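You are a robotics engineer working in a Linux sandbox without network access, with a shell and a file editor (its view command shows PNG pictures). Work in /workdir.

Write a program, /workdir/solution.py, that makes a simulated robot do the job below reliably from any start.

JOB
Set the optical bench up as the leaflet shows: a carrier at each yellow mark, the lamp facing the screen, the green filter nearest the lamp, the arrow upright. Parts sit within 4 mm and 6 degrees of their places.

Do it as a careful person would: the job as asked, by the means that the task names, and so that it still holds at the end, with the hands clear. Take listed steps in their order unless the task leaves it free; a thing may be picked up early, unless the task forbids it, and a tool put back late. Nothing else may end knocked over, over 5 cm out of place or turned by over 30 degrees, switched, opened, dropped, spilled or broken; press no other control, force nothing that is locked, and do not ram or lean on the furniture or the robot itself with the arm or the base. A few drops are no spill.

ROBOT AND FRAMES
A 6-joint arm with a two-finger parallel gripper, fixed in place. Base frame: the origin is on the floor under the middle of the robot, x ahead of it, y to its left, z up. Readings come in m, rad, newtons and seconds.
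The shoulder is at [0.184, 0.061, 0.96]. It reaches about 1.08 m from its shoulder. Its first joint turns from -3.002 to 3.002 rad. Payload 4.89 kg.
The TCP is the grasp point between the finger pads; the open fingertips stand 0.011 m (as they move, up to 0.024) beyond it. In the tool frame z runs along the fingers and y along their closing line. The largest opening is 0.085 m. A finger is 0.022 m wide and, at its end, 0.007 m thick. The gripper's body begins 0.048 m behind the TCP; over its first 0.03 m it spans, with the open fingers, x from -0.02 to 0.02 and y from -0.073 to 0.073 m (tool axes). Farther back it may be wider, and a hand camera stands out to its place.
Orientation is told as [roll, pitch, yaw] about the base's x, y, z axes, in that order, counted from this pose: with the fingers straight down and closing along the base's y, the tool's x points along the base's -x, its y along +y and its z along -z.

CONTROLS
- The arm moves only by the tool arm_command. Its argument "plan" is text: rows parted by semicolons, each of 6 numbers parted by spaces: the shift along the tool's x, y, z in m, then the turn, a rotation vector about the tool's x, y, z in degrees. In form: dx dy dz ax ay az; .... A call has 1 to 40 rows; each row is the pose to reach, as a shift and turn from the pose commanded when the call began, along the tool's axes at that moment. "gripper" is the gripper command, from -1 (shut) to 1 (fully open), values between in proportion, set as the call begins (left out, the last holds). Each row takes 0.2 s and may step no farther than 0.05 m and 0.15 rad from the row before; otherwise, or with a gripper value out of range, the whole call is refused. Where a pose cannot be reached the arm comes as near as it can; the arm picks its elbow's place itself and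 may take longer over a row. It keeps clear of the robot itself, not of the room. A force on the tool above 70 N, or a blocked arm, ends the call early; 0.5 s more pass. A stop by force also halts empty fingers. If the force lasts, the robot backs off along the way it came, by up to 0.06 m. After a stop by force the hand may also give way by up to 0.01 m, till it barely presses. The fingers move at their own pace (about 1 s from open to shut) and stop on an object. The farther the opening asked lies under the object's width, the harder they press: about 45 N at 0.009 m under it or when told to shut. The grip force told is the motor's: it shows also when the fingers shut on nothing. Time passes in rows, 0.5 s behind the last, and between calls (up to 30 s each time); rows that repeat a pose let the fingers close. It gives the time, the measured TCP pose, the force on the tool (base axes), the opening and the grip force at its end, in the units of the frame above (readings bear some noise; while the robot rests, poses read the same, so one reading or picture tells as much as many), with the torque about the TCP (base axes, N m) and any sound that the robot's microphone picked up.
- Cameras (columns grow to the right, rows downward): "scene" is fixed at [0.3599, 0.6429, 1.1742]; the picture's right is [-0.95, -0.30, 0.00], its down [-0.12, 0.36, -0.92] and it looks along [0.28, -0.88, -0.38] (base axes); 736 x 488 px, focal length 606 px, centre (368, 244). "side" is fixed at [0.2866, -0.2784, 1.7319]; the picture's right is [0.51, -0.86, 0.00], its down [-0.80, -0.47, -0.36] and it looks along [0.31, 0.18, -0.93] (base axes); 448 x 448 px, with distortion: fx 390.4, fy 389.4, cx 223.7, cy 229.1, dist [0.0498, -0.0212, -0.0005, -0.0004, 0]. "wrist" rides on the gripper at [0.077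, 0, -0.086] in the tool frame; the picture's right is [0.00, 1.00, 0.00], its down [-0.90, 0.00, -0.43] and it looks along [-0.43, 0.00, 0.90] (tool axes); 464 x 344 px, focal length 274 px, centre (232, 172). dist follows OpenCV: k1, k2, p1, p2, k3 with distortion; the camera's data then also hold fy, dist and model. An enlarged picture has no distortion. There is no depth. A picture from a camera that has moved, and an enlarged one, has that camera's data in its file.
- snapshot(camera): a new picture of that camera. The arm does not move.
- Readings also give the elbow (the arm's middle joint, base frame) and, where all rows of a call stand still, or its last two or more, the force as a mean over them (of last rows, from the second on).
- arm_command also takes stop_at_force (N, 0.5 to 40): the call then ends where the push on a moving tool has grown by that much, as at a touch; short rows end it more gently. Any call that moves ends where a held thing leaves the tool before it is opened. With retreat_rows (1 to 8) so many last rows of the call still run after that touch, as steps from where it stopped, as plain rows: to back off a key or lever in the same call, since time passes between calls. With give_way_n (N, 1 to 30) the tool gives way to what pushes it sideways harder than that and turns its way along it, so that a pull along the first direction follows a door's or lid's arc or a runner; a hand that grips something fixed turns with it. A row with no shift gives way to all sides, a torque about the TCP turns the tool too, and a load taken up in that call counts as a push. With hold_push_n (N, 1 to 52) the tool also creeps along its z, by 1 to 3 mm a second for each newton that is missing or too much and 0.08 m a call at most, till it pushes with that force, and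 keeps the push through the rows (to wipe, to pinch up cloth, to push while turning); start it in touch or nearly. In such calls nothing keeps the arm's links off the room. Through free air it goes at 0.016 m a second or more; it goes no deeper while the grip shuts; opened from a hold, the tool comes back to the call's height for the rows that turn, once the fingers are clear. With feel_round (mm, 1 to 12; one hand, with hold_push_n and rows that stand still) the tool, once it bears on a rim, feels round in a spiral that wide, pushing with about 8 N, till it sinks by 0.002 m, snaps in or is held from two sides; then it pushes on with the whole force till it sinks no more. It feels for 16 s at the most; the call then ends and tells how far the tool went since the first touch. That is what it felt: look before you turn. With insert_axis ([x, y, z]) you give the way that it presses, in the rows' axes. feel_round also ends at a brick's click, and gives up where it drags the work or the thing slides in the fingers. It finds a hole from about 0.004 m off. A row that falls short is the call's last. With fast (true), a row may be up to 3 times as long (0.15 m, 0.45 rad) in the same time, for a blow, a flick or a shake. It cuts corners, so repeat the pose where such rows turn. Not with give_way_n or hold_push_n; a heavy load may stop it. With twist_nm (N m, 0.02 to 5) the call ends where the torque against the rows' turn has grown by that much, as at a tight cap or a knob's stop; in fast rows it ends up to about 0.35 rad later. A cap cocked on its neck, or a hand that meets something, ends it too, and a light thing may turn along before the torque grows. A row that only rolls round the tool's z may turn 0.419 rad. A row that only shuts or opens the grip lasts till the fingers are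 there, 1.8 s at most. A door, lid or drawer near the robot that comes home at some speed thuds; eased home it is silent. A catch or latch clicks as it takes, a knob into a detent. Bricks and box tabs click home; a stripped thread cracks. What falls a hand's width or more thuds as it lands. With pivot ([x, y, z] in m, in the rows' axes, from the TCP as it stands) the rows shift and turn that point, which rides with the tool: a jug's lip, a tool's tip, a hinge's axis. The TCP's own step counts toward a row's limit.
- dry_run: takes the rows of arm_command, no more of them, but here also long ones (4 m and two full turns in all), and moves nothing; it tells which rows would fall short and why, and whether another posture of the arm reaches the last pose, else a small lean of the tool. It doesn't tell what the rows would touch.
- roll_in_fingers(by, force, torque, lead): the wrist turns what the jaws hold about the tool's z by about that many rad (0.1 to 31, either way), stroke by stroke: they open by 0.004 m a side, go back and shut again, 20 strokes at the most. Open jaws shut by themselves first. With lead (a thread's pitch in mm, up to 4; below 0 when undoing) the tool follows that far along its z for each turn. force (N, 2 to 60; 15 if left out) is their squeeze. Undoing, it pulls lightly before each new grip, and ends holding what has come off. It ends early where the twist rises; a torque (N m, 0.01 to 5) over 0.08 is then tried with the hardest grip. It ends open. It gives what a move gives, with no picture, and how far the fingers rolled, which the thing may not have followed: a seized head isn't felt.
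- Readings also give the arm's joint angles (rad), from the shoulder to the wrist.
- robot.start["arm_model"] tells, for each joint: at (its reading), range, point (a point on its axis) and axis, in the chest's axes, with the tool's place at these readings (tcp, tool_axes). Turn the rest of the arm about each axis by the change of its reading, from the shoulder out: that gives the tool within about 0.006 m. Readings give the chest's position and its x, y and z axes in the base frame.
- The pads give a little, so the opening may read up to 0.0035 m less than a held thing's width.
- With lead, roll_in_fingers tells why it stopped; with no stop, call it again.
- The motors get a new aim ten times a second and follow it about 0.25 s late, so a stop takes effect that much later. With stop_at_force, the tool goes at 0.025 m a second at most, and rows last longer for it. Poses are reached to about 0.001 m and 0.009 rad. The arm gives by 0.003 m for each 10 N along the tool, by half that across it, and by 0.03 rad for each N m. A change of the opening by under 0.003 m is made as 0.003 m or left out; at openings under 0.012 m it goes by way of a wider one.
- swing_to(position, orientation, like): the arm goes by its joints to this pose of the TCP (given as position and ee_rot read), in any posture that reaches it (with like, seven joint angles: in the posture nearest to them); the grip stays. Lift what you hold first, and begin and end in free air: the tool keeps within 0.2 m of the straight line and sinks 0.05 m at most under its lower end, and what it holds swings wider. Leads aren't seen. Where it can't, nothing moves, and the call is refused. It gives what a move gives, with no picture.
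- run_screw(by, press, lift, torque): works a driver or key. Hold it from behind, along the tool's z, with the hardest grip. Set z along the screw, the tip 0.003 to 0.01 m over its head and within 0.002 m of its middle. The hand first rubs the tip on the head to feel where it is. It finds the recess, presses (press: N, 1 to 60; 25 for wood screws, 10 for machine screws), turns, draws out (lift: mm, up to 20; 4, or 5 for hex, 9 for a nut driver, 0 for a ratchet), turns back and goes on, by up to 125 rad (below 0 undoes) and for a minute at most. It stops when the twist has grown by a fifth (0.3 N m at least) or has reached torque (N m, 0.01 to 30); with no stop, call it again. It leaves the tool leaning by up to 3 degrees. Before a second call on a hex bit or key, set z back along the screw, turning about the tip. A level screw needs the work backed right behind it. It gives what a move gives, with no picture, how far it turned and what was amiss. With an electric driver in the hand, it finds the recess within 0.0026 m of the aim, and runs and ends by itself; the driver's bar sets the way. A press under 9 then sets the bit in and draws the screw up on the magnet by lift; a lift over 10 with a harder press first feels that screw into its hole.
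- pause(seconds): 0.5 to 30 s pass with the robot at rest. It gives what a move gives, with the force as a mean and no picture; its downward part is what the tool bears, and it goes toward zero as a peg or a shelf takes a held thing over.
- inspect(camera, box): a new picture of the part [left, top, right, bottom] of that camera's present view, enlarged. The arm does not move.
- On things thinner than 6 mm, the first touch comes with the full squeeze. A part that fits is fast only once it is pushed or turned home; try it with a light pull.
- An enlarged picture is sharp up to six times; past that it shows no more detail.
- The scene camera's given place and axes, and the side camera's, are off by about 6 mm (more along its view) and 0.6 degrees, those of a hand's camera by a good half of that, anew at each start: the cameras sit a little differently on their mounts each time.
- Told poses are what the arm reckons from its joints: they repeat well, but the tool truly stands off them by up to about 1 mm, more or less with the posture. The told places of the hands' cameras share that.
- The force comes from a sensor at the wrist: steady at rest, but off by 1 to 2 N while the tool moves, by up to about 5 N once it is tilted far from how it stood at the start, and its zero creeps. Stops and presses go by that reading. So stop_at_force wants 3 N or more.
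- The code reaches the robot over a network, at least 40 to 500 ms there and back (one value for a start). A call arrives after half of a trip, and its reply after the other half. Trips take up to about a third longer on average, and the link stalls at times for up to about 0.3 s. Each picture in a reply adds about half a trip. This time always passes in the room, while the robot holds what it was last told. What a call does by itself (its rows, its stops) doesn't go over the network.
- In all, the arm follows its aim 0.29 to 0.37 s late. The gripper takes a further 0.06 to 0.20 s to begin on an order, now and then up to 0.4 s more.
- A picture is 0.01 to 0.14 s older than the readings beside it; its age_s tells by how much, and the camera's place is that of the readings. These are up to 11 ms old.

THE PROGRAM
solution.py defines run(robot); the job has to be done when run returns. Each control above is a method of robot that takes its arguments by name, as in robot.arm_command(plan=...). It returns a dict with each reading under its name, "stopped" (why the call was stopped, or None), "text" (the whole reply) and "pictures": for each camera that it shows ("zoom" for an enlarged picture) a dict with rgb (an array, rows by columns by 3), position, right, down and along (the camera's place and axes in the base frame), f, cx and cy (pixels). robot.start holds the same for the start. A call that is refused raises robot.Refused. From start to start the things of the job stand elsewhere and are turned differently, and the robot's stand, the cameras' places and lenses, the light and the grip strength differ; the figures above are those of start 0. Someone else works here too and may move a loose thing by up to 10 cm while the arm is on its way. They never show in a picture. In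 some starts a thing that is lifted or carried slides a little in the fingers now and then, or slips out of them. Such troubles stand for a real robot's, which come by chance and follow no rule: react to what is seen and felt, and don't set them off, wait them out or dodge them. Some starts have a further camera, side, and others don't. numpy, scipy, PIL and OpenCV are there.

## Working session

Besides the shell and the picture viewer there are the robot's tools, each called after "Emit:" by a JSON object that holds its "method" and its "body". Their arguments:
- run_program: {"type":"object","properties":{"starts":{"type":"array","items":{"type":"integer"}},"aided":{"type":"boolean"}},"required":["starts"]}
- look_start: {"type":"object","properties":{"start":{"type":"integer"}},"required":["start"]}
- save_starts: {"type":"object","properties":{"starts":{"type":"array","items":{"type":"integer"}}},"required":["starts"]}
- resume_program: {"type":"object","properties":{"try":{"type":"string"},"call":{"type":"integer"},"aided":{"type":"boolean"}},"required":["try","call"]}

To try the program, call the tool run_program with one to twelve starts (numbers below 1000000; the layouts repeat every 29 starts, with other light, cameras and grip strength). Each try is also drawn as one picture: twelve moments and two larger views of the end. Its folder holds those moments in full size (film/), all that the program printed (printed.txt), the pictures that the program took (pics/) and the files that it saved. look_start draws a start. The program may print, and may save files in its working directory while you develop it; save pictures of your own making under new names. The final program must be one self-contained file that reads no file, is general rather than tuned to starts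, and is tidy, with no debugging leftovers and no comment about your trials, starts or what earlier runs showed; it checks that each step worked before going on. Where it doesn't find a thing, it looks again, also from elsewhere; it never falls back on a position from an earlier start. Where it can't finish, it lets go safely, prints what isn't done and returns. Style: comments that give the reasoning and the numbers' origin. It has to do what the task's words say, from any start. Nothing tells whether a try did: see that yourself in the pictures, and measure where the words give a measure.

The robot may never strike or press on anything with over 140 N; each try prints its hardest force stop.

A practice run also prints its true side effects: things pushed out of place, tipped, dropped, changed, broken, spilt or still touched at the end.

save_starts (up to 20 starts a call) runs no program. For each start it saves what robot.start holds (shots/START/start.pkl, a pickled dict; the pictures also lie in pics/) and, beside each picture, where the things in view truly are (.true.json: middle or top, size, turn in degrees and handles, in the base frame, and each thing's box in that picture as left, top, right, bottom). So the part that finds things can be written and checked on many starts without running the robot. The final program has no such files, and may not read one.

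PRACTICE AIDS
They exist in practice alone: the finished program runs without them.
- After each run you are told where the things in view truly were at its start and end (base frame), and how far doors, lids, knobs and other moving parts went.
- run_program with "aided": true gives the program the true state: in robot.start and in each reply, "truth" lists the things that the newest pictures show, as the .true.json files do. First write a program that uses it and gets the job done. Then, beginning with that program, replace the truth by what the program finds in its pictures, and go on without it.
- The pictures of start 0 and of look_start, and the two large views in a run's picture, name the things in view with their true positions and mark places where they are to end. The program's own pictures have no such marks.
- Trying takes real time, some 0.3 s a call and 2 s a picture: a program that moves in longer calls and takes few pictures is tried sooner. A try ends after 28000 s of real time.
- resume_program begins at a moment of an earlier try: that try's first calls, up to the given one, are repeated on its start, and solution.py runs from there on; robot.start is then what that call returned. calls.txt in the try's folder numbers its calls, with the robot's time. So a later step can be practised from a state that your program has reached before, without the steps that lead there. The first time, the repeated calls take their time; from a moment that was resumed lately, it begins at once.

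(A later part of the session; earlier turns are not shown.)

```bash
cd /workdir && wc -l src/*.py && cat mk.sh && cat src/a_base.py src/b_shape.py src/c_hand.py src/d_kin.py
```

```text
    77 src/a_base.py
   175 src/b_shape.py
    49 src/c_hand.py
    67 src/d_kin.py
   222 src/e_vision.py
   229 src/f_parts.py
   167 src/g_search.py
   331 src/h_scene.py
   403 src/i_plan.py
    94 src/j_arm.py
   447 src/k_job.py
    45 src/x_explore.py
   115 src/z_debug.py
  2421 total
#!/bin/bash
# mk.sh [final|drops]
cd /workdir
if [ "$1" = final ]; then cat src/[a-w]_*.py > solution.py; else cat src/[a-w]_*.py src/z_debug.py > solution.py; fi
if [ "$1" = drops ]; then sed -i "s/^DROPS = \[\]/DROPS = $(cat drops.txt)/" solution.py; fi
if [ "$1" = resume ]; then sed -i "s/^RESUME = False/RESUME = True/" solution.py; fi
python3 -m py_compile solution.py && wc -l solution.py
import collections
import contextlib
import functools
import heapq
import itertools

import cv2
import numpy as np
from scipy import ndimage
from scipy.spatial import ConvexHull, KDTree
from scipy.spatial.transform import Rotation

MM = 0.001
X, Y, Z = np.eye(3)
# The tool's axes at ee_rot = 0: fingers straight down, closing along the base's y.
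DOWN = np.diag([-1.0, 1.0, -1.0])


# ---------------------------------------------------------------- poses (4 x 4 matrices)

def pose(R=None, p=(0, 0, 0)):
    T = np.eye(4)
    if R is not None:
        T[:3, :3] = R
    T[:3, 3] = p
    return T


def inv(T):
    return pose(T[:3, :3].T, -T[:3, :3].T @ T[:3, 3])


def apply(T, points):
    return points @ T[:3, :3].T + T[:3, 3]


def shifted(T, by):
    """T moved by a vector given in the base frame."""
    return pose(T[:3, :3], T[:3, 3] + by)


def turn(axis, degrees):
    return Rotation.from_rotvec(np.radians(degrees) * np.asarray(axis, float)).as_matrix()


def rotvec(R):
    return Rotation.from_matrix(R).as_rotvec()


def angle(A, B):
    """Degrees between the orientations of two poses."""
    return np.degrees(np.arccos(np.clip((np.sum(A[:3, :3] * B[:3, :3]) - 1) / 2, -1, 1)))


def distance(A, B):
    return np.linalg.norm(A[:3, 3] - B[:3, 3])


def unit(v):
    return v / np.maximum(np.linalg.norm(v, axis=-1, keepdims=True), 1e-12)


def twist(v):
    """The pose of a six-vector: shift, then rotation vector."""
    return pose(Rotation.from_rotvec(v[3:]).as_matrix(), v[:3])


def untwist(T):
    return np.r_[T[:3, 3], rotvec(T[:3, :3])]


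def line(A, B, step, step_degrees=7.0):
    """Evenly spaced poses on the straight way from A (left out) to B."""
    n = int(max(1, np.ceil(distance(A, B) / step - 1e-6), np.ceil(angle(A, B) / step_degrees)))
    whole = untwist(inv(A) @ B)
    return [A @ twist(whole * i / n) for i in range(1, n + 1)]


# ---------------------------------------------------------------- solid shapes

class Piece:
    """A convex solid of one colour, given by its corners in mm."""

    def __init__(self, corners, colour=None):
        self.corners = np.asarray(corners, float) * MM
        self.colour = colour
        self.middle = (self.corners.min(0) + self.corners.max(0)) / 2
        self.radius = np.linalg.norm(self.corners - self.middle, axis=1).max()
        self.hull = ConvexHull(self.corners)
        planes = self.hull.equations
        self.planes = planes[np.unique(planes.round(5) + 0.0, axis=0, return_index=True)[1]]

    def gap(self, points):
        """Distance of points outside the solid (a lower bound); below zero inside."""
        return (points @ self.planes[:, :3].T + self.planes[:, 3]).max(-1)

    def blocks(self, points, eye):
        """Which of the sight lines from the points to the eye pass through the solid."""
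        start = points @ self.planes[:, :3].T + self.planes[:, 3]
        end = self.planes[:, :3] @ eye + self.planes[:, 3]
        with np.errstate(divide="ignore", invalid="ignore"):
            cross = start / (start - end)
        enter = np.where(start > 0, np.where(end > 0, np.inf, cross), 0).max(1)
        leave = np.where((start <= 0) & (end > 0), cross, 1).min(1)
        return enter < leave

    def edges(self):
        """Each edge as its two ends and the normals of its two faces."""
        for i, triangle in enumerate(self.hull.simplices):
            for k, j in enumerate(self.hull.neighbors[i]):
                n1, n2 = self.hull.equations[i, :3], self.hull.equations[j, :3]
                if j > i and n1 @ n2 < 0.9999:
                    a, b = self.corners[np.delete(triangle, k)]
                    yield a, b, n1, n2

    def skin(self, step):
        """Points spread evenly over the faces, with their normals."""
        corners = self.corners[self.hull.simplices]
        sides = corners[:, 1:] - corners[:, :1]
        area = np.linalg.norm(np.cross(sides[:, 0], sides[:, 1]), axis=1) / 2
        k = np.arange(int(area.sum() / step**2) + 1) + 0.5
        face = np.searchsorted(np.cumsum(area), k / len(k) * area.sum())
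        uv = np.outer(k, [0.7549, 0.5698]) % 1      # a low-discrepancy sequence
        uv = np.where(uv.sum(1, keepdims=True) > 1, 1 - uv, uv)
        points = corners[face, 0] + np.einsum("nk,nkd->nd", uv, sides[face])
        return points, self.hull.equations[face, :3]


def block(x, y, z, colour=None):
    """A box; each extent is (from, to), or one number for a half width."""
    spans = [(-s, s) if np.isscalar(s) else s for s in (x, y, z)]
    return Piece(list(itertools.product(*spans)), colour)


def circle(radius, y, height, n=36):
    """Corners of a polygon round an axis along y, sized to straddle the true circle."""
    a = np.arange(n) * 2 * np.pi / n
    r = radius * 2 / (1 + np.cos(np.pi / n))
    return np.column_stack([r * np.cos(a), np.full(n, y), height + r * np.sin(a)])


def drum(profile, height, colour=None):
    """A round solid along y from its (radius, y) profile."""
    return Piece(np.vstack([circle(r, y, height) for r, y in profile]), colour)


def outline(points, normal, closed=True):
    """Lines that are drawn or cut on a face: corners in mm, and the face's normal."""
    points = np.asarray(points, float) * MM
    ends = np.roll(points, -1, 0)
    return [(a, b, normal) for a, b in zip(points, ends)][:None if closed else -1]


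class Shape:
    """Convex pieces and drawn lines, sampled once for the camera and for collision tests.
    `paint` may change the pieces' colours point by point."""

    def __init__(self, pieces, lines=(), paint=None, step=1.5 * MM):
        self.pieces = pieces
        self.corners = np.vstack([p.corners for p in pieces])
        self.planes = np.vstack([p.planes for p in pieces])
        self.splits = np.cumsum([len(p.planes) for p in pieces])[:-1]
        self.low, self.high = self.corners.min(0), self.corners.max(0)
        self.middle = (self.low + self.high) / 2
        self.radius = np.linalg.norm(self.corners - self.middle, axis=1).max()
        edges = [e for p in pieces for e in p.edges()] + [(a, b, n, n) for a, b, n in lines]
        rows = []
        for a, b, n1, n2 in edges:
            n = int(np.ceil(np.linalg.norm(b - a) / step))
            rows += [(a + (b - a) * (i + 0.5) / n, unit(b - a), n1, n2) for i in range(n)]
        points, along, n1, n2 = np.array(rows).transpose(1, 0, 2)
        bend = np.sum(n1 * n2, 1)
        drawn = bend > 0.99999
        # Where pieces join, an edge is real only if the solid round it is not flat or whole.
        side = unit(n1 + n2)
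        ring = [points + 0.2 * MM * (np.cos(a) * side + np.sin(a) * np.cross(along, side))
                for a in (np.arange(16) + 0.5) * np.pi / 8]
        filled = sum(self.gap(r) < 0 for r in ring)
        alone = sum((np.sum((r - points) * n1, 1) < 0) & (np.sum((r - points) * n2, 1) < 0)
                    for r in ring)
        keep = drawn | (filled == alone) | ((filled != 8) & (filled != 16))
        self.points, self.along, self.n1, self.n2 = points[keep], along[keep], n1[keep], n2[keep]
        # The facets of a round face show only where they form its outline.
        self.round, self.drawn = (~drawn & (bend > 0.95))[keep], drawn[keep]

        skins = [p.skin(2 * step) for p in pieces]
        points, normals = (np.vstack(s) for s in zip(*skins))
        colours = np.concatenate([[p.colour or ""] * len(s[0]) for p, s in zip(pieces, skins)])
        if paint:
            colours = paint(points / MM, colours)
        keep = self.gap(points + 0.2 * MM * normals) > 0
        self.skin, self.normals, self.colours = points[keep], normals[keep], colours[keep]
        points = np.vstack([self.corners, self.points])
        self.probes = points[np.unique(np.round(points / (2.5 * MM)), axis=0, return_index=True)[1]]

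    def gap(self, points):
        heights = self.planes[:, :3] @ points.T + self.planes[:, 3:]
        return np.min([part.max(0) for part in np.split(heights, self.splits)], axis=0)

    def outward(self, k, to_eye):
        """For edge points on the outline, the way out of the shape as the eye sees it."""
        across = np.cross(self.along[k], to_eye)
        return unit(across * np.sum(across * (self.n1[k] + self.n2[k]), 1, keepdims=True))

    def showing(self, eye):
        """Which edge points show from an eye in the shape's frame, and how sure each is to
        stand out: 1 against the background, 0.5 if drawn, 0.2 between faces of the shape."""
        own = [(self.pieces, np.eye(4))]
        to_eye = unit(eye - self.points)
        front1, front2 = np.sum(to_eye * self.n1, 1) > 0, np.sum(to_eye * self.n2, 1) > 0
        end_on = np.abs(np.sum(to_eye * self.along, 1)) > 0.97
        k = np.flatnonzero(((front1 != front2) | (front1 & ~self.round)) & ~end_on)
        # Starting 0.4 mm along the sight line keeps a face from hiding its own points.
        k = k[~hidden(self.points[k] + 0.4 * MM * to_eye[k], eye, own)]
        sure = np.where(self.drawn[k], 0.5, 0.2)
        rim = (front1 != front2)[k]
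        beside = self.points[k[rim]] + 0.7 * MM * self.outward(k[rim], to_eye[k[rim]])
        sure[rim] = np.where(hidden(eye + 3 * (beside - eye), eye, own), 0.2, 1)
        return k, sure


def hidden(points, eye, solids):
    """Which points the eye cannot see for the solids, a list of (pieces, pose)."""
    out = np.zeros(len(points), bool)
    for pieces, T in solids:
        local, origin = apply(inv(T), points), apply(inv(T), eye)
        rays = unit(local - origin)
        for piece in pieces:
            to = piece.middle - origin
            near = np.flatnonzero(to @ to - (rays @ to)**2 < piece.radius**2)
            if len(near):
                out[near] |= piece.blocks(local[near], origin)
    return out


def bottom(shape, T):
    """The height of a shape's lowest corner."""
    return (shape.corners @ T[2, :3]).min() + T[2, 3]


FAR = 0.025     # gaps wider than this are not worked out


def separation(a, A, b, B):
    """The gap between two shapes at their poses: a's edges against b, b's corners against a."""
    relative, least = inv(B) @ A, FAR
    if np.linalg.norm(apply(relative, a.middle) - b.middle) < a.radius + b.radius + FAR:
        for shape, points in (b, apply(relative, a.probes)), (a, apply(inv(relative), b.corners)):
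            points = points[((points > shape.low - FAR) & (points < shape.high + FAR)).all(1)]
            if len(points):
                least = min(least, shape.gap(points).min())
    return least

# ---------------------------------------------------------------- the hand

# The hand camera in the tool frame, as built; its true seat is measured at each start.
CAMERA = pose(np.column_stack([Y, unit(np.array([-0.9031, 0, -0.4294])),
                               unit(np.array([-0.4294, 0, 0.9031]))]), (0.0768, 0, -0.086))
FULL_OPENING = 0.085


def fingertip(opening):
    """How far the fingertips stand beyond the TCP. The fingers swing on links 57.5 mm long,
    which gives the stated 11 mm when open and 24 mm when shut."""
    return np.sqrt(0.0575**2 - (0.037 - (FULL_OPENING - opening) / 2)**2) - 0.033


@functools.lru_cache(maxsize=None)
def finger_pieces(opening):
    """Pads, finger bones and links at an opening, in the tool frame."""
    y, z = opening / 2 / MM, fingertip(opening) / MM

    def slab(half_width, section, side):
        return Piece([(x, side * a, b) for x in (-half_width, half_width) for a, b in section])

    knuckle = 55.5 + 6.6 * opening / FULL_OPENING, -64 - 24 * opening / FULL_OPENING
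    pieces = []
    for side in (1, -1):
        pieces += [
            slab(11, [(y, z), (y + 7, z), (y + 7, z - 38), (y, z - 38)], side),
            slab(9, [(y + 7, z - 1), (y + 11, z - 3), (y + 14, z - 38), (y + 7, z - 38)], side),
            slab(14, [(y + 1, z - 38), (y + 14, z - 36), (y + 31, z - 47), (y + 30, z - 57),
                      (y + 1, z - 50)], side),
            slab(20, [(y + 1, z - 42), (y + 11, z - 39), (y + 15, z - 48), (20, -82), (6, -76)],
                 side),
            slab(12, [(y + 19, z - 51), (y + 31, z - 47), (knuckle[0] + 11, knuckle[1]),
                      (knuckle[0] - 6, knuckle[1] - 6)], side)]
    return pieces



@functools.lru_cache(maxsize=None)
def hand_shape(opening_mm):
    """The whole hand: fingers, palm, body, wrist, the camera on its stalk, and a cable box."""
    def column(radius, low, high):
        return Piece([(x, y, z) for x, _, y in circle(radius, 0, 0, 12) for z in (low, high)])

    body = [block(20, 40, (-78, -48)), column(42, -150, -72), column(48, -300, -135),
            block((66, 104), 17, (-120, -79)), block((35, 70), 8, (-140, -105)),
            block((-60, -35), 24, (-122, -76))]
    return Shape(finger_pieces(opening_mm * MM) + body, step=4 * MM)

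# ---------------------------------------------------------------- the arm's kinematics

class Kinematics:
    """Closed-form model of the arm (three parallel joints and an offset wrist), with its
    lengths taken from arm_model. Only the posture of the start is used: elbow up."""

    def __init__(self, start):
        model = start["arm_model"]
        real = [i for i, axis in enumerate(model["axis"]) if any(axis)]
        point = np.array(model["point"])[real] + start["chest position"]
        across = np.array(model["axis"][real[1]])
        self.real = real
        self.limits = np.array(model["range"])[real]
        self.base = point[0]
        self.offsets = (point[1:5] - point[0]) @ across
        flat = point - np.outer((point - point[0]) @ across, across)
        self.upper = np.linalg.norm(flat[2] - flat[1])
        self.fore = np.linalg.norm(flat[3] - flat[2])
        self.link = abs((point[5] - point[4]) @ model["axis"][real[4]])
        tcp = np.array(model["tcp"]) + start["chest position"]
        self.hand = (tcp - point[4]) @ model["axis"][real[5]]

    def _plane(self, q1):
        return np.array([np.cos(q1), np.sin(q1), 0]), np.array([-np.sin(q1), np.cos(q1), 0])

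    def forward(self, q):
        """The tool's pose, and the elbow and the three corners of the wrist."""
        out, across = self._plane(q[0])
        pitch = q[1] + q[2] - q[3]
        elbow = self.base + self.upper * (np.sin(q[1]) * out + np.cos(q[1]) * Z)
        first = elbow + self.fore * (np.sin(q[1] + q[2]) * out + np.cos(q[1] + q[2]) * Z)
        second = first + self.offsets[3] * across
        link = np.cos(pitch) * out - np.sin(pitch) * Z
        third = second + self.link * link
        z = (-np.cos(pitch) * Z - np.sin(pitch) * out) * np.sin(q[4]) + across * np.cos(q[4])
        x = -link * np.cos(q[5]) - np.cross(z, link) * np.sin(q[5])
        tool = pose(np.column_stack([x, np.cross(z, x), z]), third + self.hand * z)
        return tool, np.array([elbow, first, second, third])

    def inverse(self, T, spare=1.0):
        """Joint angles for a tool pose, or None. It keeps `spare` times 8 mm from full stretch
        and 0.06 rad from the joints' ends, and some 20 degrees from the wrist's singular line."""
        x, z = T[:3, 0], T[:3, 2]
        wrist = T[:3, 3] - self.hand * z - self.base
        radius = np.hypot(wrist[0], wrist[1])
        if radius < 2 * self.offsets[3]:
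            return None
        q1 = np.arctan2(wrist[1], wrist[0]) - np.arcsin(self.offsets[3] / radius)
        out, across = self._plane(q1)
        if abs(z @ across) > np.cos(np.radians(15 + 5 * spare)):
            return None
        pitch = np.arctan2(-z @ out, -z[2])
        a = wrist @ out - self.link * np.cos(pitch)
        b = wrist[2] + self.link * np.sin(pitch)
        span = np.hypot(a, b)
        if not 0.25 < span < self.upper + self.fore - 0.008 * spare:
            return None
        q3 = np.arccos((span**2 - self.upper**2 - self.fore**2) / (2 * self.upper * self.fore))
        q2 = np.arctan2(a, b) - np.arctan2(self.fore * np.sin(q3),
                                           self.upper + self.fore * np.cos(q3))
        link = np.cos(pitch) * out - np.sin(pitch) * Z
        q6 = np.arctan2(-x @ np.cross(z, link), -x @ link)
        q = np.array([q1, q2, q3, q2 + q3 - pitch, np.arccos(z @ across), q6])
        inside = (q > self.limits[:, 0] + 0.06 * spare) & (q < self.limits[:, 1] - 0.06 * spare)
        return q if inside.all() else None
```

```bash
cd /workdir && cat src/i_plan.py
```

```text
# ---------------------------------------------------------------- planning grips and ways

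class Grip:
    """A way to hold a part: the tool's pose in the part's frame, and the width between the
    pads. `rank` is 0 for the surest pinch, deep between the pads."""

    def __init__(self, tool, point, width, rank):
        self.tool, self.point, self.width, self.rank = tool, point, width, rank

    def opened(self, room):
        """The opening that leaves this much room on each side. The jaws reach openings under
        12 mm only by way of wider ones."""
        return float(np.clip(self.width + 2 * room, 0.013, FULL_OPENING))


def grazing(thing, R, point, width):
    """Tool poses with the axes R for a part that lies flat, so low that a pad can only get
    at it with one corner. That corner goes just over the table, under the pinch's point."""
    for up in thing.rests[:, 2]:
        height = point @ up - (thing.shape.corners @ up).min()
        level, slope, down = up @ R
        if abs(slope) < 0.05 and down < -0.45 and height < 0.011 * abs(level) + 0.006:
            corner = R @ [-0.011 * np.sign(level), 0, fingertip(width)]
            middle = R[:, 2] * fingertip(width)
            # The more upright the hand, the more of the pad's end reaches the part.
            aim = middle + (corner - middle) * min(1, 2 * abs(level))
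            yield pose(R, point - aim - up * ((corner - aim) @ up + 0.9 * height))


@functools.lru_cache(maxsize=None)
def grips(thing):
    """All of a part's pinches, from every side and at several depths, where the nearly closed
    hand is clear of the rest of the part."""
    found = []
    for rank, axis, point, width in thing.pinches:
        hand = hand_shape(round(width / MM) + 4)
        square_on = unit(np.cross(axis, X if abs(axis @ X) < 0.5 else Y))
        for degrees, sign in itertools.product(np.arange(0, 360, 7.5), (1, -1)):
            z = turn(axis, degrees) @ square_on
            R = np.column_stack([np.cross(sign * axis, z), sign * axis, z])
            tools = [(pose(R, point + z * (bite * MM - fingertip(width))), 0.6 * depth)
                     for depth, bite in enumerate((14, 10, 7, 4))]
            tools += [(tool, 2.4) for tool in grazing(thing, R, point, width)]
            found += [Grip(tool, point, width, rank + extra) for tool, extra in tools
                      if separation(hand, tool, thing.shape, np.eye(4)) > 1.2 * MM]
    return found


def distrust(thing, grip):
    """Make a grip that has failed, and those much like it, a little less liked."""
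    for other in grips(thing):
        if other.width == grip.width and angle(other.tool, grip.tool) < 20:
            other.rank += 1


def lean(tool):
    """Degrees between the fingers and straight down."""
    return np.degrees(np.arccos(np.clip(-tool[2, 2], -1, 1)))


def upright(T):
    return T[2, 2] > 0.99


def backed(tool, by):
    return shifted(tool, -by * tool[:3, 2])


RUN_UP = 0.05       # the straight part of the way to and from a grip: longer than any post
MOST_LEAN = 62      # degrees; beyond that the wrist comes as low as the fingertips
TALLEST = 0.145     # the top of the screen at its place, over the table
SLACK = 0.3         # the share of its spare reach that the arm keeps on ways between chosen poses


class Planner:
    """Chooses grips, looks and ways that the arm reaches and that keep clear of the scene."""

    def __init__(self, model, scene):
        self.model, self.scene = model, scene

    @staticmethod
    def movers(tool, opening, load):
        """The hand and its load, a part with its pose in the tool frame, as shapes with poses."""
        hand = hand_shape(round(max(opening, 0) / MM)), tool
        return [hand, (load[0].shape, tool @ load[1])] if load else [hand]

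    def clearance(self, tool, opening, but=None, load=None, low=True):
        """The least gap between the arm and the table or the things `but` one; below zero
        where the arm cannot go. The table's height is known well, so it counts as 2 mm lower.
        But unless the arm has to be `low`, it counts as far higher, for things that have been
        put on it unseen."""
        q = self.model.inverse(tool, SLACK)
        if q is None:
            return -1
        but = load[0] if load else but
        movers = self.movers(tool, opening, load)
        wrist = self.model.forward(q)[1][1:]        # three housings of 60 mm radius
        least = min(wrist[:, 2].min() - 0.06, *(bottom(*m) for m in movers)) - self.scene.height
        if but is not None:     # a part that seems to sink into the table shows it to be lower
            least += np.clip(self.scene.height - bottom(but.shape, but.pose), 0, 0.003)
        least = least + 0.002 if low else 0.4 * least
        for other in self.scene.others(but):
            if least > -3 * MM:
                least = min(least, other.shape.gap(apply(inv(other.pose), wrist)).min() - 0.06,
                            *(separation(*mover, other.shape, other.pose) for mover in movers))
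        return min(least, FAR)

    def comfort(self, thing, T, grip, room):
        """The least gap that the hand keeps at the part in pose T: coming or leaving along
        the fingers, `room` open on each side, and closed on it while it is raised from a seat.
        A part that lies somewhere must have a way out."""
        tool, wide, least = T @ grip.tool, grip.opened(room), FAR
        lying = T is thing.pose and not upright(T)
        stages = [(tool, grip.width), (tool, wide)]
        stages += [(backed(tool, by), wide) for by in (0.012, 0.027, RUN_UP)]
        stages += [(shifted(tool, by * Z), grip.width) for by in (0.02, RUN_UP) if not lying]
        for at, opening in stages:
            least = min(least, self.clearance(at, opening, but=thing))
            if least < 1.5 * MM or self.model.inverse(at) is None:
                return -1
        hand = hand_shape(round(wide / MM))
        own = min(separation(hand, backed(grip.tool, by), thing.shape, np.eye(4))
                  for by in (0, 0.012, 0.027))
        if own < 1.5 * MM or lying and not self.escape(tool, grip.width, (thing, inv(grip.tool))):
            return -1
        return least

    def escape(self, tool, opening, load=None):
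        """Poses on a way up from tight quarters, without turning, till hand and load are above
        the tallest part; or None. It is a best-first search of a 6 mm lattice, in which a gap
        under 5 mm counts as a detour, and the gap may not shrink at first and has to grow."""
        step = 6 * MM
        lowest = min(bottom(*mover) for mover in self.movers(tool, opening, load))
        top = max(1, (self.scene.height + TALLEST + 0.02 - lowest) / step)
        first = np.clip(self.clearance(tool, opening, load=load), -0.015, 0)
        queue, seen = [(0, 0, [(0, 0, 0)])], set()
        while queue and len(seen) < 800:
            _, cost, way = heapq.heappop(queue)
            if way[-1] in seen:
                continue
            seen.add(way[-1])
            offset = step * np.array(way[-1])
            gap = self.clearance(shifted(tool, offset), opening, load=load)
            if way[1:] and gap < min(2 * MM, first - MM + 0.1 * np.linalg.norm(offset)):
                continue
            if way[-1][2] >= top:
                return [shifted(tool, step * np.array(cell)) for cell in way[1:]]
            for move in itertools.product((-1, 0, 1), (-1, 0, 1), (0, 1)):
                cell = tuple(a + b for a, b in zip(way[-1], move))
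                then = cost + np.linalg.norm(move) + 4 * max(0, 1 - gap / (5 * MM))
                heapq.heappush(queue, (then - 3 * cell[2], then, way + [cell]))
        return None

    def handover(self, thing, start, goals, most_lean, known):
        """The cheapest grip that takes a part from its pose to one of the goals, as (cost,
        grip, room at the start, goal, room at the goal), or None. The lower a goal, the better.
        `known` keeps the checks."""
        def fit(T, grip):
            """The cost of tight quarters at one end, and the room to open the jaws by."""
            key = T.tobytes(), id(grip)
            if key not in known:
                known[key] = np.inf, None
                for room, cost in (8 * MM, 0), (4 * MM, 0.5):
                    gap = self.comfort(thing, T, grip, room)
                    cost += 2 * max(0, 1 - gap / (5 * MM)) if gap > 0 else np.inf
                    known[key] = min(known[key], (cost, room), key=lambda option: option[0])
                    if cost < 0.5:
                        break
            return known[key]

        options = []
        every = grips(thing)
        tools = np.array([g.tool[:3, :3] for g in every])
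        lowest = min([goal[2, 3] for goal in goals], default=0)
        for goal in goals:
            costs = np.array([g.rank for g in every]) + 200 * (goal[2, 3] - lowest)
            for T in start, goal:
                _, slope, down = (T[2, :3] @ tools).T
                leans = np.degrees(np.arccos(np.clip(-down, -1, 1)))
                costs += np.where(leans < most_lean, (leans / 33)**2 + 8 * slope**2, np.inf)
            options += [(costs[k], every[k], goal) for k in np.flatnonzero(costs < 16)]
        best = None
        for cost, grip, goal in sorted(options, key=lambda option: option[0]):
            if best and cost >= best[0]:
                break
            if any(self.model.inverse(T @ grip.tool) is None for T in (start, goal)):
                continue
            cost += self.awkwardness(thing, grip, start, goal)
            rooms = []
            for T in start, goal:
                if cost < (best[0] if best else np.inf):
                    extra, room = fit(T, grip)
                    cost, rooms = cost + extra, rooms + [room]
            if cost < (best[0] if best else np.inf):
                best = cost, grip, rooms[0], goal, rooms[1]
        return best

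    def awkwardness(self, thing, grip, start, goal):
        """Extra cost for a long turn of the wrist, and for a round part whose post the camera
        would not see: nothing else shows how such a part is turned in the jaws."""
        spin = sum(abs(self.model.inverse(T @ grip.tool)[5]) for T in (start, goal))
        eye = (grip.tool @ CAMERA)[:3, 3]
        blind = thing.shape.round.any() and hidden(
            np.array([[0, 0, 0.008]]) + 0.008 * unit(eye), eye, [(thing.shape.pieces, np.eye(4))])[0]
        return 0.03 * spin + 4 * blind

    def free_spots(self, thing):
        """Places on the bare table for laying a part down: roomy, and at an easy reach."""
        spots = self.scene.bare
        room = np.min([t.shape.gap(apply(inv(t.pose), spots + 0.015 * Z))
                       for t in self.scene.others(thing)], axis=0)
        room = np.minimum(room, -self.scene.off_table(spots))
        reach = np.linalg.norm((spots - self.model.base)[:, :2], axis=1)
        merit = np.where(room > 0.055, np.minimum(room, 0.11) - 0.15 * np.abs(reach - 0.62) + 1, -1)
        return best_apart(spots, merit, 2, 0.12)

    def laid(self, thing, R, spots, step):
        """Poses in which a part, tilted as in R, touches the table at the spots, with a turn
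        of `step` degrees from each to the next."""
        shape = thing.shape
        height = -((shape.corners - shape.middle) @ R[2]).min()
        return [pose(turn(Z, yaw) @ R, spot + height * Z - turn(Z, yaw) @ R @ shape.middle)
                for spot in spots for yaw in range(0, 360, step)]

    def stops(self, thing, tallest=1.45):
        """Poses in which a part could be laid down, turned any way: on those of its sides on
        which it is under `tallest` times as tall as on its broadest."""
        shape, spots = thing.shape, self.free_spots(thing)
        heights = -(thing.rests[:, 2] @ (shape.corners - shape.middle).T).min(1)
        return [T for R in thing.rests[heights < tallest * heights.min()]
                for T in self.laid(thing, R, spots, 30)]

    def first_of_several(self, thing, goals, stops, least, known):
        """The first handover of the shortest chain to the goals by way of some of the `stops`,
        if its dearest handover costs under `least`. Or None."""
        best = None
        for _ in range(3):
            # A part never lies quite as planned, so later handovers keep some lean in hand.
            onward = [(self.handover(thing, T, goals, MOST_LEAN - 3, known), T) for T in stops]
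            stops = [T for second, T in onward if not second]
            onward = sorted(((second[0], T) for second, T in onward if second), key=lambda o: o[0])
            for then, T in onward:
                first = then < least and self.handover(thing, thing.pose, [T], MOST_LEAN, known)
                if first and max(first[0], then) + 0.2 * first[0] < least:
                    best, least = first, max(first[0], then) + 0.2 * first[0]
            if best or least < np.inf:
                break
            goals = [T for _, T in onward]
        return best

    def next_move(self, thing, goals):
        """The next handover towards the goals: straight there if the hand need not lean far
        for that; else by way of the bare table, where the part is laid on a broad side or,
        failing that, stood on a narrower one; else just out into the open, tilted as it is."""
        known = {}
        direct = self.handover(thing, thing.pose, goals, MOST_LEAN, known)
        if direct and direct[0] < 8:
            return direct
        least = direct[0] - 2 if direct else np.inf
        for tallest in 1.45, 2.2:
            best = self.first_of_several(thing, goals, self.stops(thing, tallest), least, known)
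            if best or direct:
                return best or direct
        spots = self.free_spots(thing)
        if any(np.linalg.norm((spots - thing.middle)[:, :2], axis=1) < 0.05):
            return None
        stops = self.laid(thing, thing.pose[:3, :3], spots, 45)
        return self.handover(thing, thing.pose, stops, MOST_LEAN, known)

    def drags(self, thing):
        """Level shifts that take a thing into the open without meeting anything, one for each
        direction and the best first: with room round its middle, a short way and an easy reach."""
        others = self.scene.others(thing)

        def gap(shift):
            T = shifted(thing.pose, shift)
            return min(separation(thing.shape, T, t.shape, t.pose) for t in others)

        def merit(shift):
            middle = thing.middle + shift
            room = min(0.07, *(t.shape.gap(apply(inv(t.pose), middle[None]))[0] for t in others))
            reach = np.linalg.norm((middle - self.model.base)[:2])
            return room - 0.1 * np.linalg.norm(shift) - 0.3 * max(0, reach - 0.75)

        least, found = min(gap(0 * X), 0) - 1.5 * MM, []
        for degrees in np.arange(0, 360, 7.5):
            shifts = np.arange(0.005, 0.25, 0.005)[:, None] * (turn(Z, degrees) @ X)
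            free = list(itertools.takewhile(lambda shift: gap(shift) > least
                                            and self.scene.off_table(thing.middle + shift) < -0.05,
                                            shifts))
            found += [max(free[2:], key=merit)] if free[2:] else []
        return sorted(found, key=merit, reverse=True)

    def drag(self, thing):
        """How to draw a part that lies somewhere into the open: the shut tool's pose on a face
        that looks up, as near the middle and as upright as may be, and the shift. Or None."""
        shape, T = thing.shape, thing.pose
        points = apply(T, shape.skin[shape.normals @ T[2, :3] > 0.7])
        if upright(T) or not len(points):
            return None
        central = 1 - np.linalg.norm((points - thing.middle)[:, :2], axis=1)
        hands = [turn(Z, a) @ turn(X, tilt) @ turn(Z, yaw - a) @ DOWN for tilt in (0, 15, 30)
                 for a in range(0, 360, 45 if tilt else 360) for yaw in range(0, 360, 45)]

        def clear(poses):
            return all(self.clearance(at, 0, but=thing) > 2 * MM for at in poses)

        tools = [pose(R, point - fingertip(0) * R[:, 2])
                 for point in best_apart(points, central, 7, 0.016) for R in hands]
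        tools = [tool for tool in tools if clear(backed(tool, by) for by in (0, 0.025, RUN_UP))
                 and separation(hand_shape(0), backed(tool, 0.008), shape, T) > 0]
        for shift, tool in itertools.product(self.drags(thing)[:12], tools[:60]):
            end = shifted(tool, shift)
            if clear([end, backed(end, RUN_UP)] + line(tool, end, 0.012)):
                return tool, shift
        return None

    def raised(self, tool, height):
        """A tool pose moved up to a height, and drawn in as far as the arm's reach needs."""
        tool = shifted(tool, max(0, height - tool[2, 3]) * Z)
        inward = unit((self.model.base - tool[:3, 3]) * [1, 1, 0])
        for _ in range(30):
            if self.model.inverse(tool, 1.5 * SLACK) is not None:
                return tool
            tool = shifted(tool, 0.01 * inward)
        return None

    def arc(self, A, B):
        """Poses on the way from A to B on which all joints turn evenly, 35 mm apart at most."""
        qa, qb = self.model.inverse(A, SLACK), self.model.inverse(B, SLACK)
        path = [A]
        for share in np.linspace(0, 1, int(np.abs(qb - qa).sum() / 0.02) + 2):
            T = self.model.forward(qa + (qb - qa) * share)[0]
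            if distance(T, path[-1]) > 0.022 or angle(T, path[-1]) > 6:
                path.append(T)
        return path[1:] + line(path[-1], B, 0.035)

    def hop(self, start, goal, opening, load):
        """The lowest way up, across and down between two poses that keeps 20 mm from
        everything, except near its ends. Or None."""
        gap = functools.partial(self.clearance, opening=opening, load=load, low=False)
        ends = [(T, max(gap(T), 0)) for T in (start, goal)]

        def clear(T):
            need = min([0.02] + [room - MM + 0.25 * distance(T, end) for end, room in ends])
            return need <= 0 or gap(T) >= need

        low, high = sorted([start[2, 3], goal[2, 3]])
        for height in low, *(high + np.arange(0, 0.25, 0.025)):
            A, B = self.raised(start, height), self.raised(goal, height)
            if A is None or B is None:
                continue
            # The arm lags its aim and would cut the corners: a repeated pose lets it catch up.
            up = line(start, A, 0.035) + [A] if distance(start, A) > MM else []
            down = [B] + line(B, goal, 0.025) if distance(B, goal) > MM else []
            path = up + self.arc(A, B) + down
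            if all(map(clear, path)):
                return path
        return None

    def route(self, start, goal, opening, load=None):
        """A way between two poses: a hop, if need be from and to the open air above them."""
        path = self.hop(start, goal, opening, load)
        if path is None:
            out, back = (self.escape(T, opening, load) for T in (start, goal))
            across = out and back and self.hop(out[-1], back[-1], opening, load)
            path = across and out + across + back[::-1] + [goal]
        return path

    def looks(self, point, points, n, solids, start, distance_to, spin):
        """n tool poses that show the points round `point` from sides as different as the
        arm's reach and the solids in the way allow, in an order that keeps the way short.
        The wrist is turned by `spin` degrees from its easiest pose."""
        outward = np.degrees(np.arctan2(*(point - self.model.base)[1::-1]))
        upright = turn(Z, outward + spin) @ DOWN
        sight = unit(CAMERA[:3, :3] @ [0, -0.22, 1])     # through the picture above the fingers
        # What has not been found yet may stand anywhere, and be 0.1 m tall.
        floor = self.scene.height + 0.125 * any(t.pose is None for t in self.scene.things.values())
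        options = []
        for tilt, around in [(0, 0), *itertools.product((22, 42, 58), range(0, 360, 45))]:
            way = turn(Z, outward + around) @ turn(Y, tilt) @ -Z
            R = Rotation.align_vectors([way], [upright @ sight])[0].as_matrix() @ upright
            for farther in 0, 0.06, 0.12:
                eye = point - (distance_to + farther) * way
                tool = pose(R, eye - R @ CAMERA[:3, 3])
                if (lean(tool) < MOST_LEAN and self.model.inverse(tool, 2) is not None
                        and bottom(*self.movers(tool, FULL_OPENING, None)[0]) > floor
                        and self.clearance(tool, FULL_OPENING, low=False) > 0.02):
                    shown = 1 - hidden(points, eye, solids).mean()
                    options.append((tool, way, shown**2 * (1 - 4 * farther - 0.2 * (tilt > 45))))
                    break
        chosen = []
        while options and len(chosen) < n:
            def merit(option):
                apart = min([np.arccos(min(1, option[1] @ c[1])) for c in chosen]
                            or [1 - abs(option[1][2] + 0.75)])
                return min(apart, 1.1) * option[2] - 0.0003 * lean(option[0])

            chosen.append(options.pop(int(np.argmax([merit(o) for o in options]))))
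        return min(itertools.permutations([c[0] for c in chosen]), key=lambda order: sum(
            distance(a, b) for a, b in zip((start, *order), order)))
```

```bash
cd /workdir && cat src/j_arm.py src/z_debug.py
```

```text
# ---------------------------------------------------------------- driving the arm

class Trouble(Exception):
    """A step did not go as it should; the job looks again and tries anew."""


class NoWay(Trouble):
    """No free way leads to a pose; the arm has not moved."""


class Impasse(Trouble):
    """A part is not to be seen or not to be got at, after a thorough search."""


class Arm:
    """The robot's controls in terms of poses. All poses are in the frame in which the hand
    camera's place is told; the tool's readings differ from that by a small fixed shift."""

    def __init__(self, robot):
        self.robot, self.model, self.optics = robot, Kinematics(robot.start), Optics()
        self.lens = robot.start["pictures"]["wrist"]
        self.shifts = []
        self.read(robot.start)
        self.view(self.lens)
        self.aim = self.pose        # where the last command puts the tool, on average

    def read(self, reply):
        self.told = pose(Rotation.from_euler("xyz", reply["ee_rot"]).as_matrix() @ DOWN,
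                         reply["position"])
        self.opening, self.squeeze = reply["finger_gap"], reply["finger_force"]

    @property
    def pose(self):
        return shifted(self.told, np.mean(self.shifts, 0))

    def view(self, picture):
        view = View(picture, self.opening, self.optics)
        self.shifts.append(view.tool[:3, 3] - self.told[:3, 3])
        return view

    def picture(self, points=None):
        """A picture of the hand camera, enlarged to the given points."""
        size = np.array(self.lens["rgb"].shape[1::-1])
        low, high = np.zeros(2), size
        if points is not None:
            local = apply(inv(self.pose @ CAMERA), points)
            pixels = local[:, :2] / np.maximum(local[:, 2:], 0.02) * self.lens["f"] + size / 2
            pixels = np.clip(pixels, 0, size)
            span = size * np.clip(np.max((np.ptp(pixels, axis=0) + 24) / size), 0.2, 1)
            low = np.clip((pixels.min(0) + pixels.max(0) - span) / 2, 0, size - span)
            high = low + span
        box = [int(v) for v in (*low, *high)]
        return self.view(self.robot.inspect(camera="wrist", box=box)["pictures"]["zoom"])

    def follow(self, path, opening=None, touch=None, push=None):
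        """Move through the poses; the jaws set off for `opening` at once. With `touch`, stop
        at so many newtons; with `push`, keep up so many along the fingers. Returns whether the
        arm got to the end."""
        options = {name: newtons for name, newtons
                   in [("stop_at_force", touch), ("hold_push_n", push)] if newtons}
        if opening is not None:
            options["gripper"] = float(np.clip(2 * opening / FULL_OPENING - 1, -1, 1))
        for first in range(0, len(path), 40):
            poses = path[first:first + 40]
            rows = [untwist(inv(self.aim) @ T) for T in poses]
            plan = "; ".join(" ".join(f"{v:.5f}" for v in (*row[:3], *np.degrees(row[3:])))
                             for row in rows)
            try:
                reply = self.robot.arm_command(plan=plan, **options)
            except self.robot.Refused as refusal:
                raise Trouble(f"a move was refused: {refusal}") from refusal
            self.read(reply)
            if reply["stopped"] or distance(self.pose, poses[-1]) > 0.005:
                self.aim = self.pose
                return False
            # Each joint stops a little off its aim by chance; only what lasts is taken out.
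            self.aim = poses[-1] @ twist(0.3 * untwist(inv(poses[-1]) @ self.pose))
        return True

    def slide_to(self, goal, step, touch=None):
        """Move straight to a pose, `step` metres a row."""
        return self.follow(line(self.pose, goal, step, 2), touch=touch)

    def settle(self, goal, within):
        """Bring the tool to within a sideways distance of a pose next to it. The joints do not
        follow steps under about 1 mm, so each try starts from a few millimetres off."""
        for _ in range(5):
            if np.hypot(*(self.pose - goal)[:2, 3]) > within or distance(self.pose, goal) > 3 * within:
                self.follow([shifted(goal, np.array([1.5, 1.5, 2.5]) * MM)] * 2 + [goal] * 2)

    def jaws(self, opening):
        self.follow([self.aim], opening)


# DEBUG LAYER
DROPS = []
RESUME = False
import pickle, time, traceback, os
np.set_printoptions(precision=2, suppress=True, linewidth=200)
_log = []; _J = [None]; _n = [0]; _t = [0]; _c0 = time.process_time()
_f = open('log.txt', 'w'); _print = print
def _p(*a): _print('%6.1f|%4.0f' % (_t[0], time.process_time() - _c0), *a, file=_f, flush=True)
def print(*a): _print(*a, file=_f, flush=True); _print('%.0f' % _t[0], *a)
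def _fmt(T): return '%s %s' % ((T[:3, 3] * 1000).round(1), np.degrees(rotvec(T[:3, :3])).round(1))
def _wrap(cls, name, after=None, before=None):
    f = getattr(cls, name)
    def g(self, *a, **k):
        if before: before(self, *a, **k)
        r = f(self, *a, **k)
        if after: after(self, r, *a, **k)
        return r
    setattr(cls, name, g)
def _read(s, r, reply):
    _t[0] = reply['t']; s.last = reply
    if reply.get('stopped') or 'out of reach' in reply['text']:
        _p('   STOP', (reply['stopped'] or '').replace('the force on the tool changed by as much as was asked; the commanded pose now lies on the row\'s line, as far along as the tool got', 'F'), reply['contact_force'], [l for l in reply['text'].split('\n') if 'reach' in l or 'sound' in l or 'heard' in l])
    else:
        x = [l for l in reply['text'].split('\n') if 'sound' in l or 'heard' in l]
        if x: _p('   SOUND', x)
_wrap(Arm, 'read', _read)
def _view(s, v, pic):
    v.n = _n[0]; _n[0] += 1
    sc = _J[0].scene if _J[0] else None
    if _n[0] > (900 if DROPS else 520): raise SystemError('too many pictures')
    _log.append(dict(n=v.n, t=_t[0], pic={k: (x if k != 'rgb' else cv2.imencode('.png', x)[1]) for k, x in pic.items()}, opening=s.opening, mount=s.optics.mount.copy(), tint=s.optics.tint,
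                     poses={n: t.pose for n, t in sc.things.items()} if sc else {}, height=sc and sc.height, marks=sc and sc.marks, top=sc and sc.top, bare=None, fits=[]))
_wrap(Arm, 'view', _view)
_refine = refine; _quiet = [0]
def refine(shape, T, views, solids, play, *a, **k):
    U, q = _refine(shape, T, views, solids, play, *a, **k)
    if not _quiet[0] and _J[0] and views:
        name = min((t for t in _J[0].scene.things.values() if t.shape is shape), key=lambda t: 9 if t.pose is None else distance(t.pose, U)).name
        _log[views[-1].n]['fits'].append((name, U, q))
        _p('   fit', name, 'v%d' % views[-1].n, 'q %.2f' % q, 'd', ((apply(U, shape.middle) - apply(T, shape.middle)) * 1000).round(1), np.degrees(rotvec(U[:3, :3] @ T[:3, :3].T)).round(1))
    return U, q
def _q(n):
    def f(*a, **k): _quiet[0] += n
    return f
def _found(s, r, thing, views, around=None, but_not=(), reach=0):
    _quiet[0] -= 1
    _p('  find', thing.name, 'v%d' % views[-1].n, '%.2f' % r[1], None if r[0] is None else (apply(r[0], thing.shape.middle).round(4).tolist(), round(float(np.degrees(np.arccos(min(1, r[0][2, 2])))))))
_wrap(Scene, 'find', _found, _q(1))
_conf = Scene.confirms
def _confirms(s, thing, views):
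    _quiet[0] += 1; r = _conf(s, thing, views); _quiet[0] -= 1
    if not r: _p('  gone', thing.name)
    return r
Scene.confirms = _confirms
def _mv(s, r, thing, goals):
    if r is None: _p('  NO PLAN'); return
    c, g, r0, goal, r1 = r
    _p('  plan %.1f' % c, 'rank %.1f w %.0f' % (g.rank, g.width * 1000), 'lean %.0f %.0f' % (lean(thing.pose @ g.tool), lean(goal @ g.tool)), 'room', r0, r1, 'direct +%.0f' % (1000 * (goal[2, 3] - goals[0][2, 3])) if any(goal is T for T in goals) else 'VIA ' + _fmt(goal))
_wrap(Planner, 'next_move', _mv)
_wrap(Planner, 'drag', lambda s, r, t: _p('  DRAG', r and (_fmt(r[0]), (r[1] * 1000).round(0))))
_wrap(Job, 'fit', before=lambda s, p: _p('==', p.name))
_wrap(Arm, 'jaws', lambda s, r, o: _p('   jaws %.1f -> %.1f %.0fN' % (o * 1000, s.opening * 1000, s.squeeze), s.last['contact_force']))
_wrap(Arm, 'settle', lambda s, r, g, *a: _p('   settle', _fmt(inv(g) @ s.pose)))
def _inj(s, r, part, grip, e, v):
    _quiet[0] -= 1; _log[v.n]['fits'].append((part.name, r[0], r[1]))
    _p('   held v%d q %.2f' % (v.n, r[1]), _fmt(inv(v.tool) @ r[0] @ grip.tool @ pose(p=(0, 0, 0))), 'SLID %.1f %.1f' % (np.linalg.norm(apply(r[0], grip.point) - apply(e, grip.point)) * 1000, angle(r[0], e)) if r[2] else '')
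_wrap(Scene, 'in_jaws', _inj, _q(1))
def _ins(s, r, seat, base=None, spare=0): _p('   in, short %.1f' % ((inv(seat()) @ s.arm.pose @ s.held)[2, 3] * 1000), s.arm.last['contact_force'])
_wrap(Job, 'insert', _ins)
def _mis(s, r, part):
    T = min(s.goals(part), key=lambda T: angle(T, part.pose))
    if r < 3: _p('  mis %.2f' % r, _fmt(inv(T) @ part.pose))
_wrap(Job, 'misplacement', _mis)
_wrap(Job, 'get_bearings', lambda s, r: _p('mount', (untwist(s.arm.optics.mount) * 1000).round(1), 'marks', s.scene.marks * 1000, 'h %.4f' % s.scene.height))
_travel = Job.travel; _drops = set(); _rng = [None]
def _trav(s, goal, opening=None):
    if s.part and s.part.name in _drops:
        _drops.remove(s.part.name)
        path = s.planner.route(s.arm.pose, goal, s.arm.opening, (s.part, s.held))
        if path:
            k = int(_rng[0].integers(len(path)))
            if k: s.arm.follow(path[:k])
            _p('DROP', s.part.name, k, len(path), _fmt(s.arm.pose @ s.held))
            s.arm.follow(path[k:k + 3], min(0.085, s.grip.width + 0.012)); s.arm.follow([s.arm.aim] * 3); s.doubts = True
            raise Trouble('the arm was stopped on its way')
    return _travel(s, goal, opening)
Job.travel = _trav
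def _resume(robot):
    import json
    d, n, code = json.load(open('/workdir/resume.json'))
    log = pickle.load(open('/workdir/runs/%s/log.pkl' % d, 'rb')); e = log[n]
    class Proxy: pass
    p = Proxy(); pic = dict(log[0]['pic']); pic['rgb'] = cv2.imdecode(pic['rgb'], 1)
    p.start = dict(log[-1]['start'], pictures={'wrist': pic})
    j = Job(p); _J[0] = j; j.arm.robot = robot; S = j.scene
    j.arm.read(robot.pause(seconds=0.5)); j.arm.aim = j.arm.pose
    j.arm.optics.mount, j.arm.optics.tint = e['mount'], e['tint']
    S.height, S.marks, S.top, S.bare = e['height'], e['marks'], e['top'], log[-1]['bare']
    S.things['rail'] = the_rail(); S['rail'].shape = rail_shape(S.marks / MM)
    for k, T in e['poses'].items(): S[k].pose = T
    return j, code, p.start
def run(robot):
    if RESUME: j, code, start = _resume(robot)
    else:
        _rng[0] = r = np.random.default_rng(int(robot.start['pictures']['wrist']['rgb'].sum()))
        for group, n in DROPS: _drops.update(r.choice(group, n, replace=False))
        j = Job(robot); _J[0] = j; code = 'j.run()'; start = robot.start
    try: exec(code, dict(globals(), j=j, S=j.scene, arm=j.arm, robot=robot))
    except Exception: print(traceback.format_exc()[-900:])
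    _log[-1].update(end={n: t.pose for n, t in j.scene.things.items()}, bare=j.scene.bare, start={k: v for k, v in start.items() if k != 'pictures'})
    pickle.dump(_log, open('log.pkl', 'wb'))
    import resource
    _p('END'); _print('END', _n[0], 'pics', int(time.process_time() - _c0), 'cpu', resource.getrusage(0).ru_maxrss // 1000, 'MB')
```

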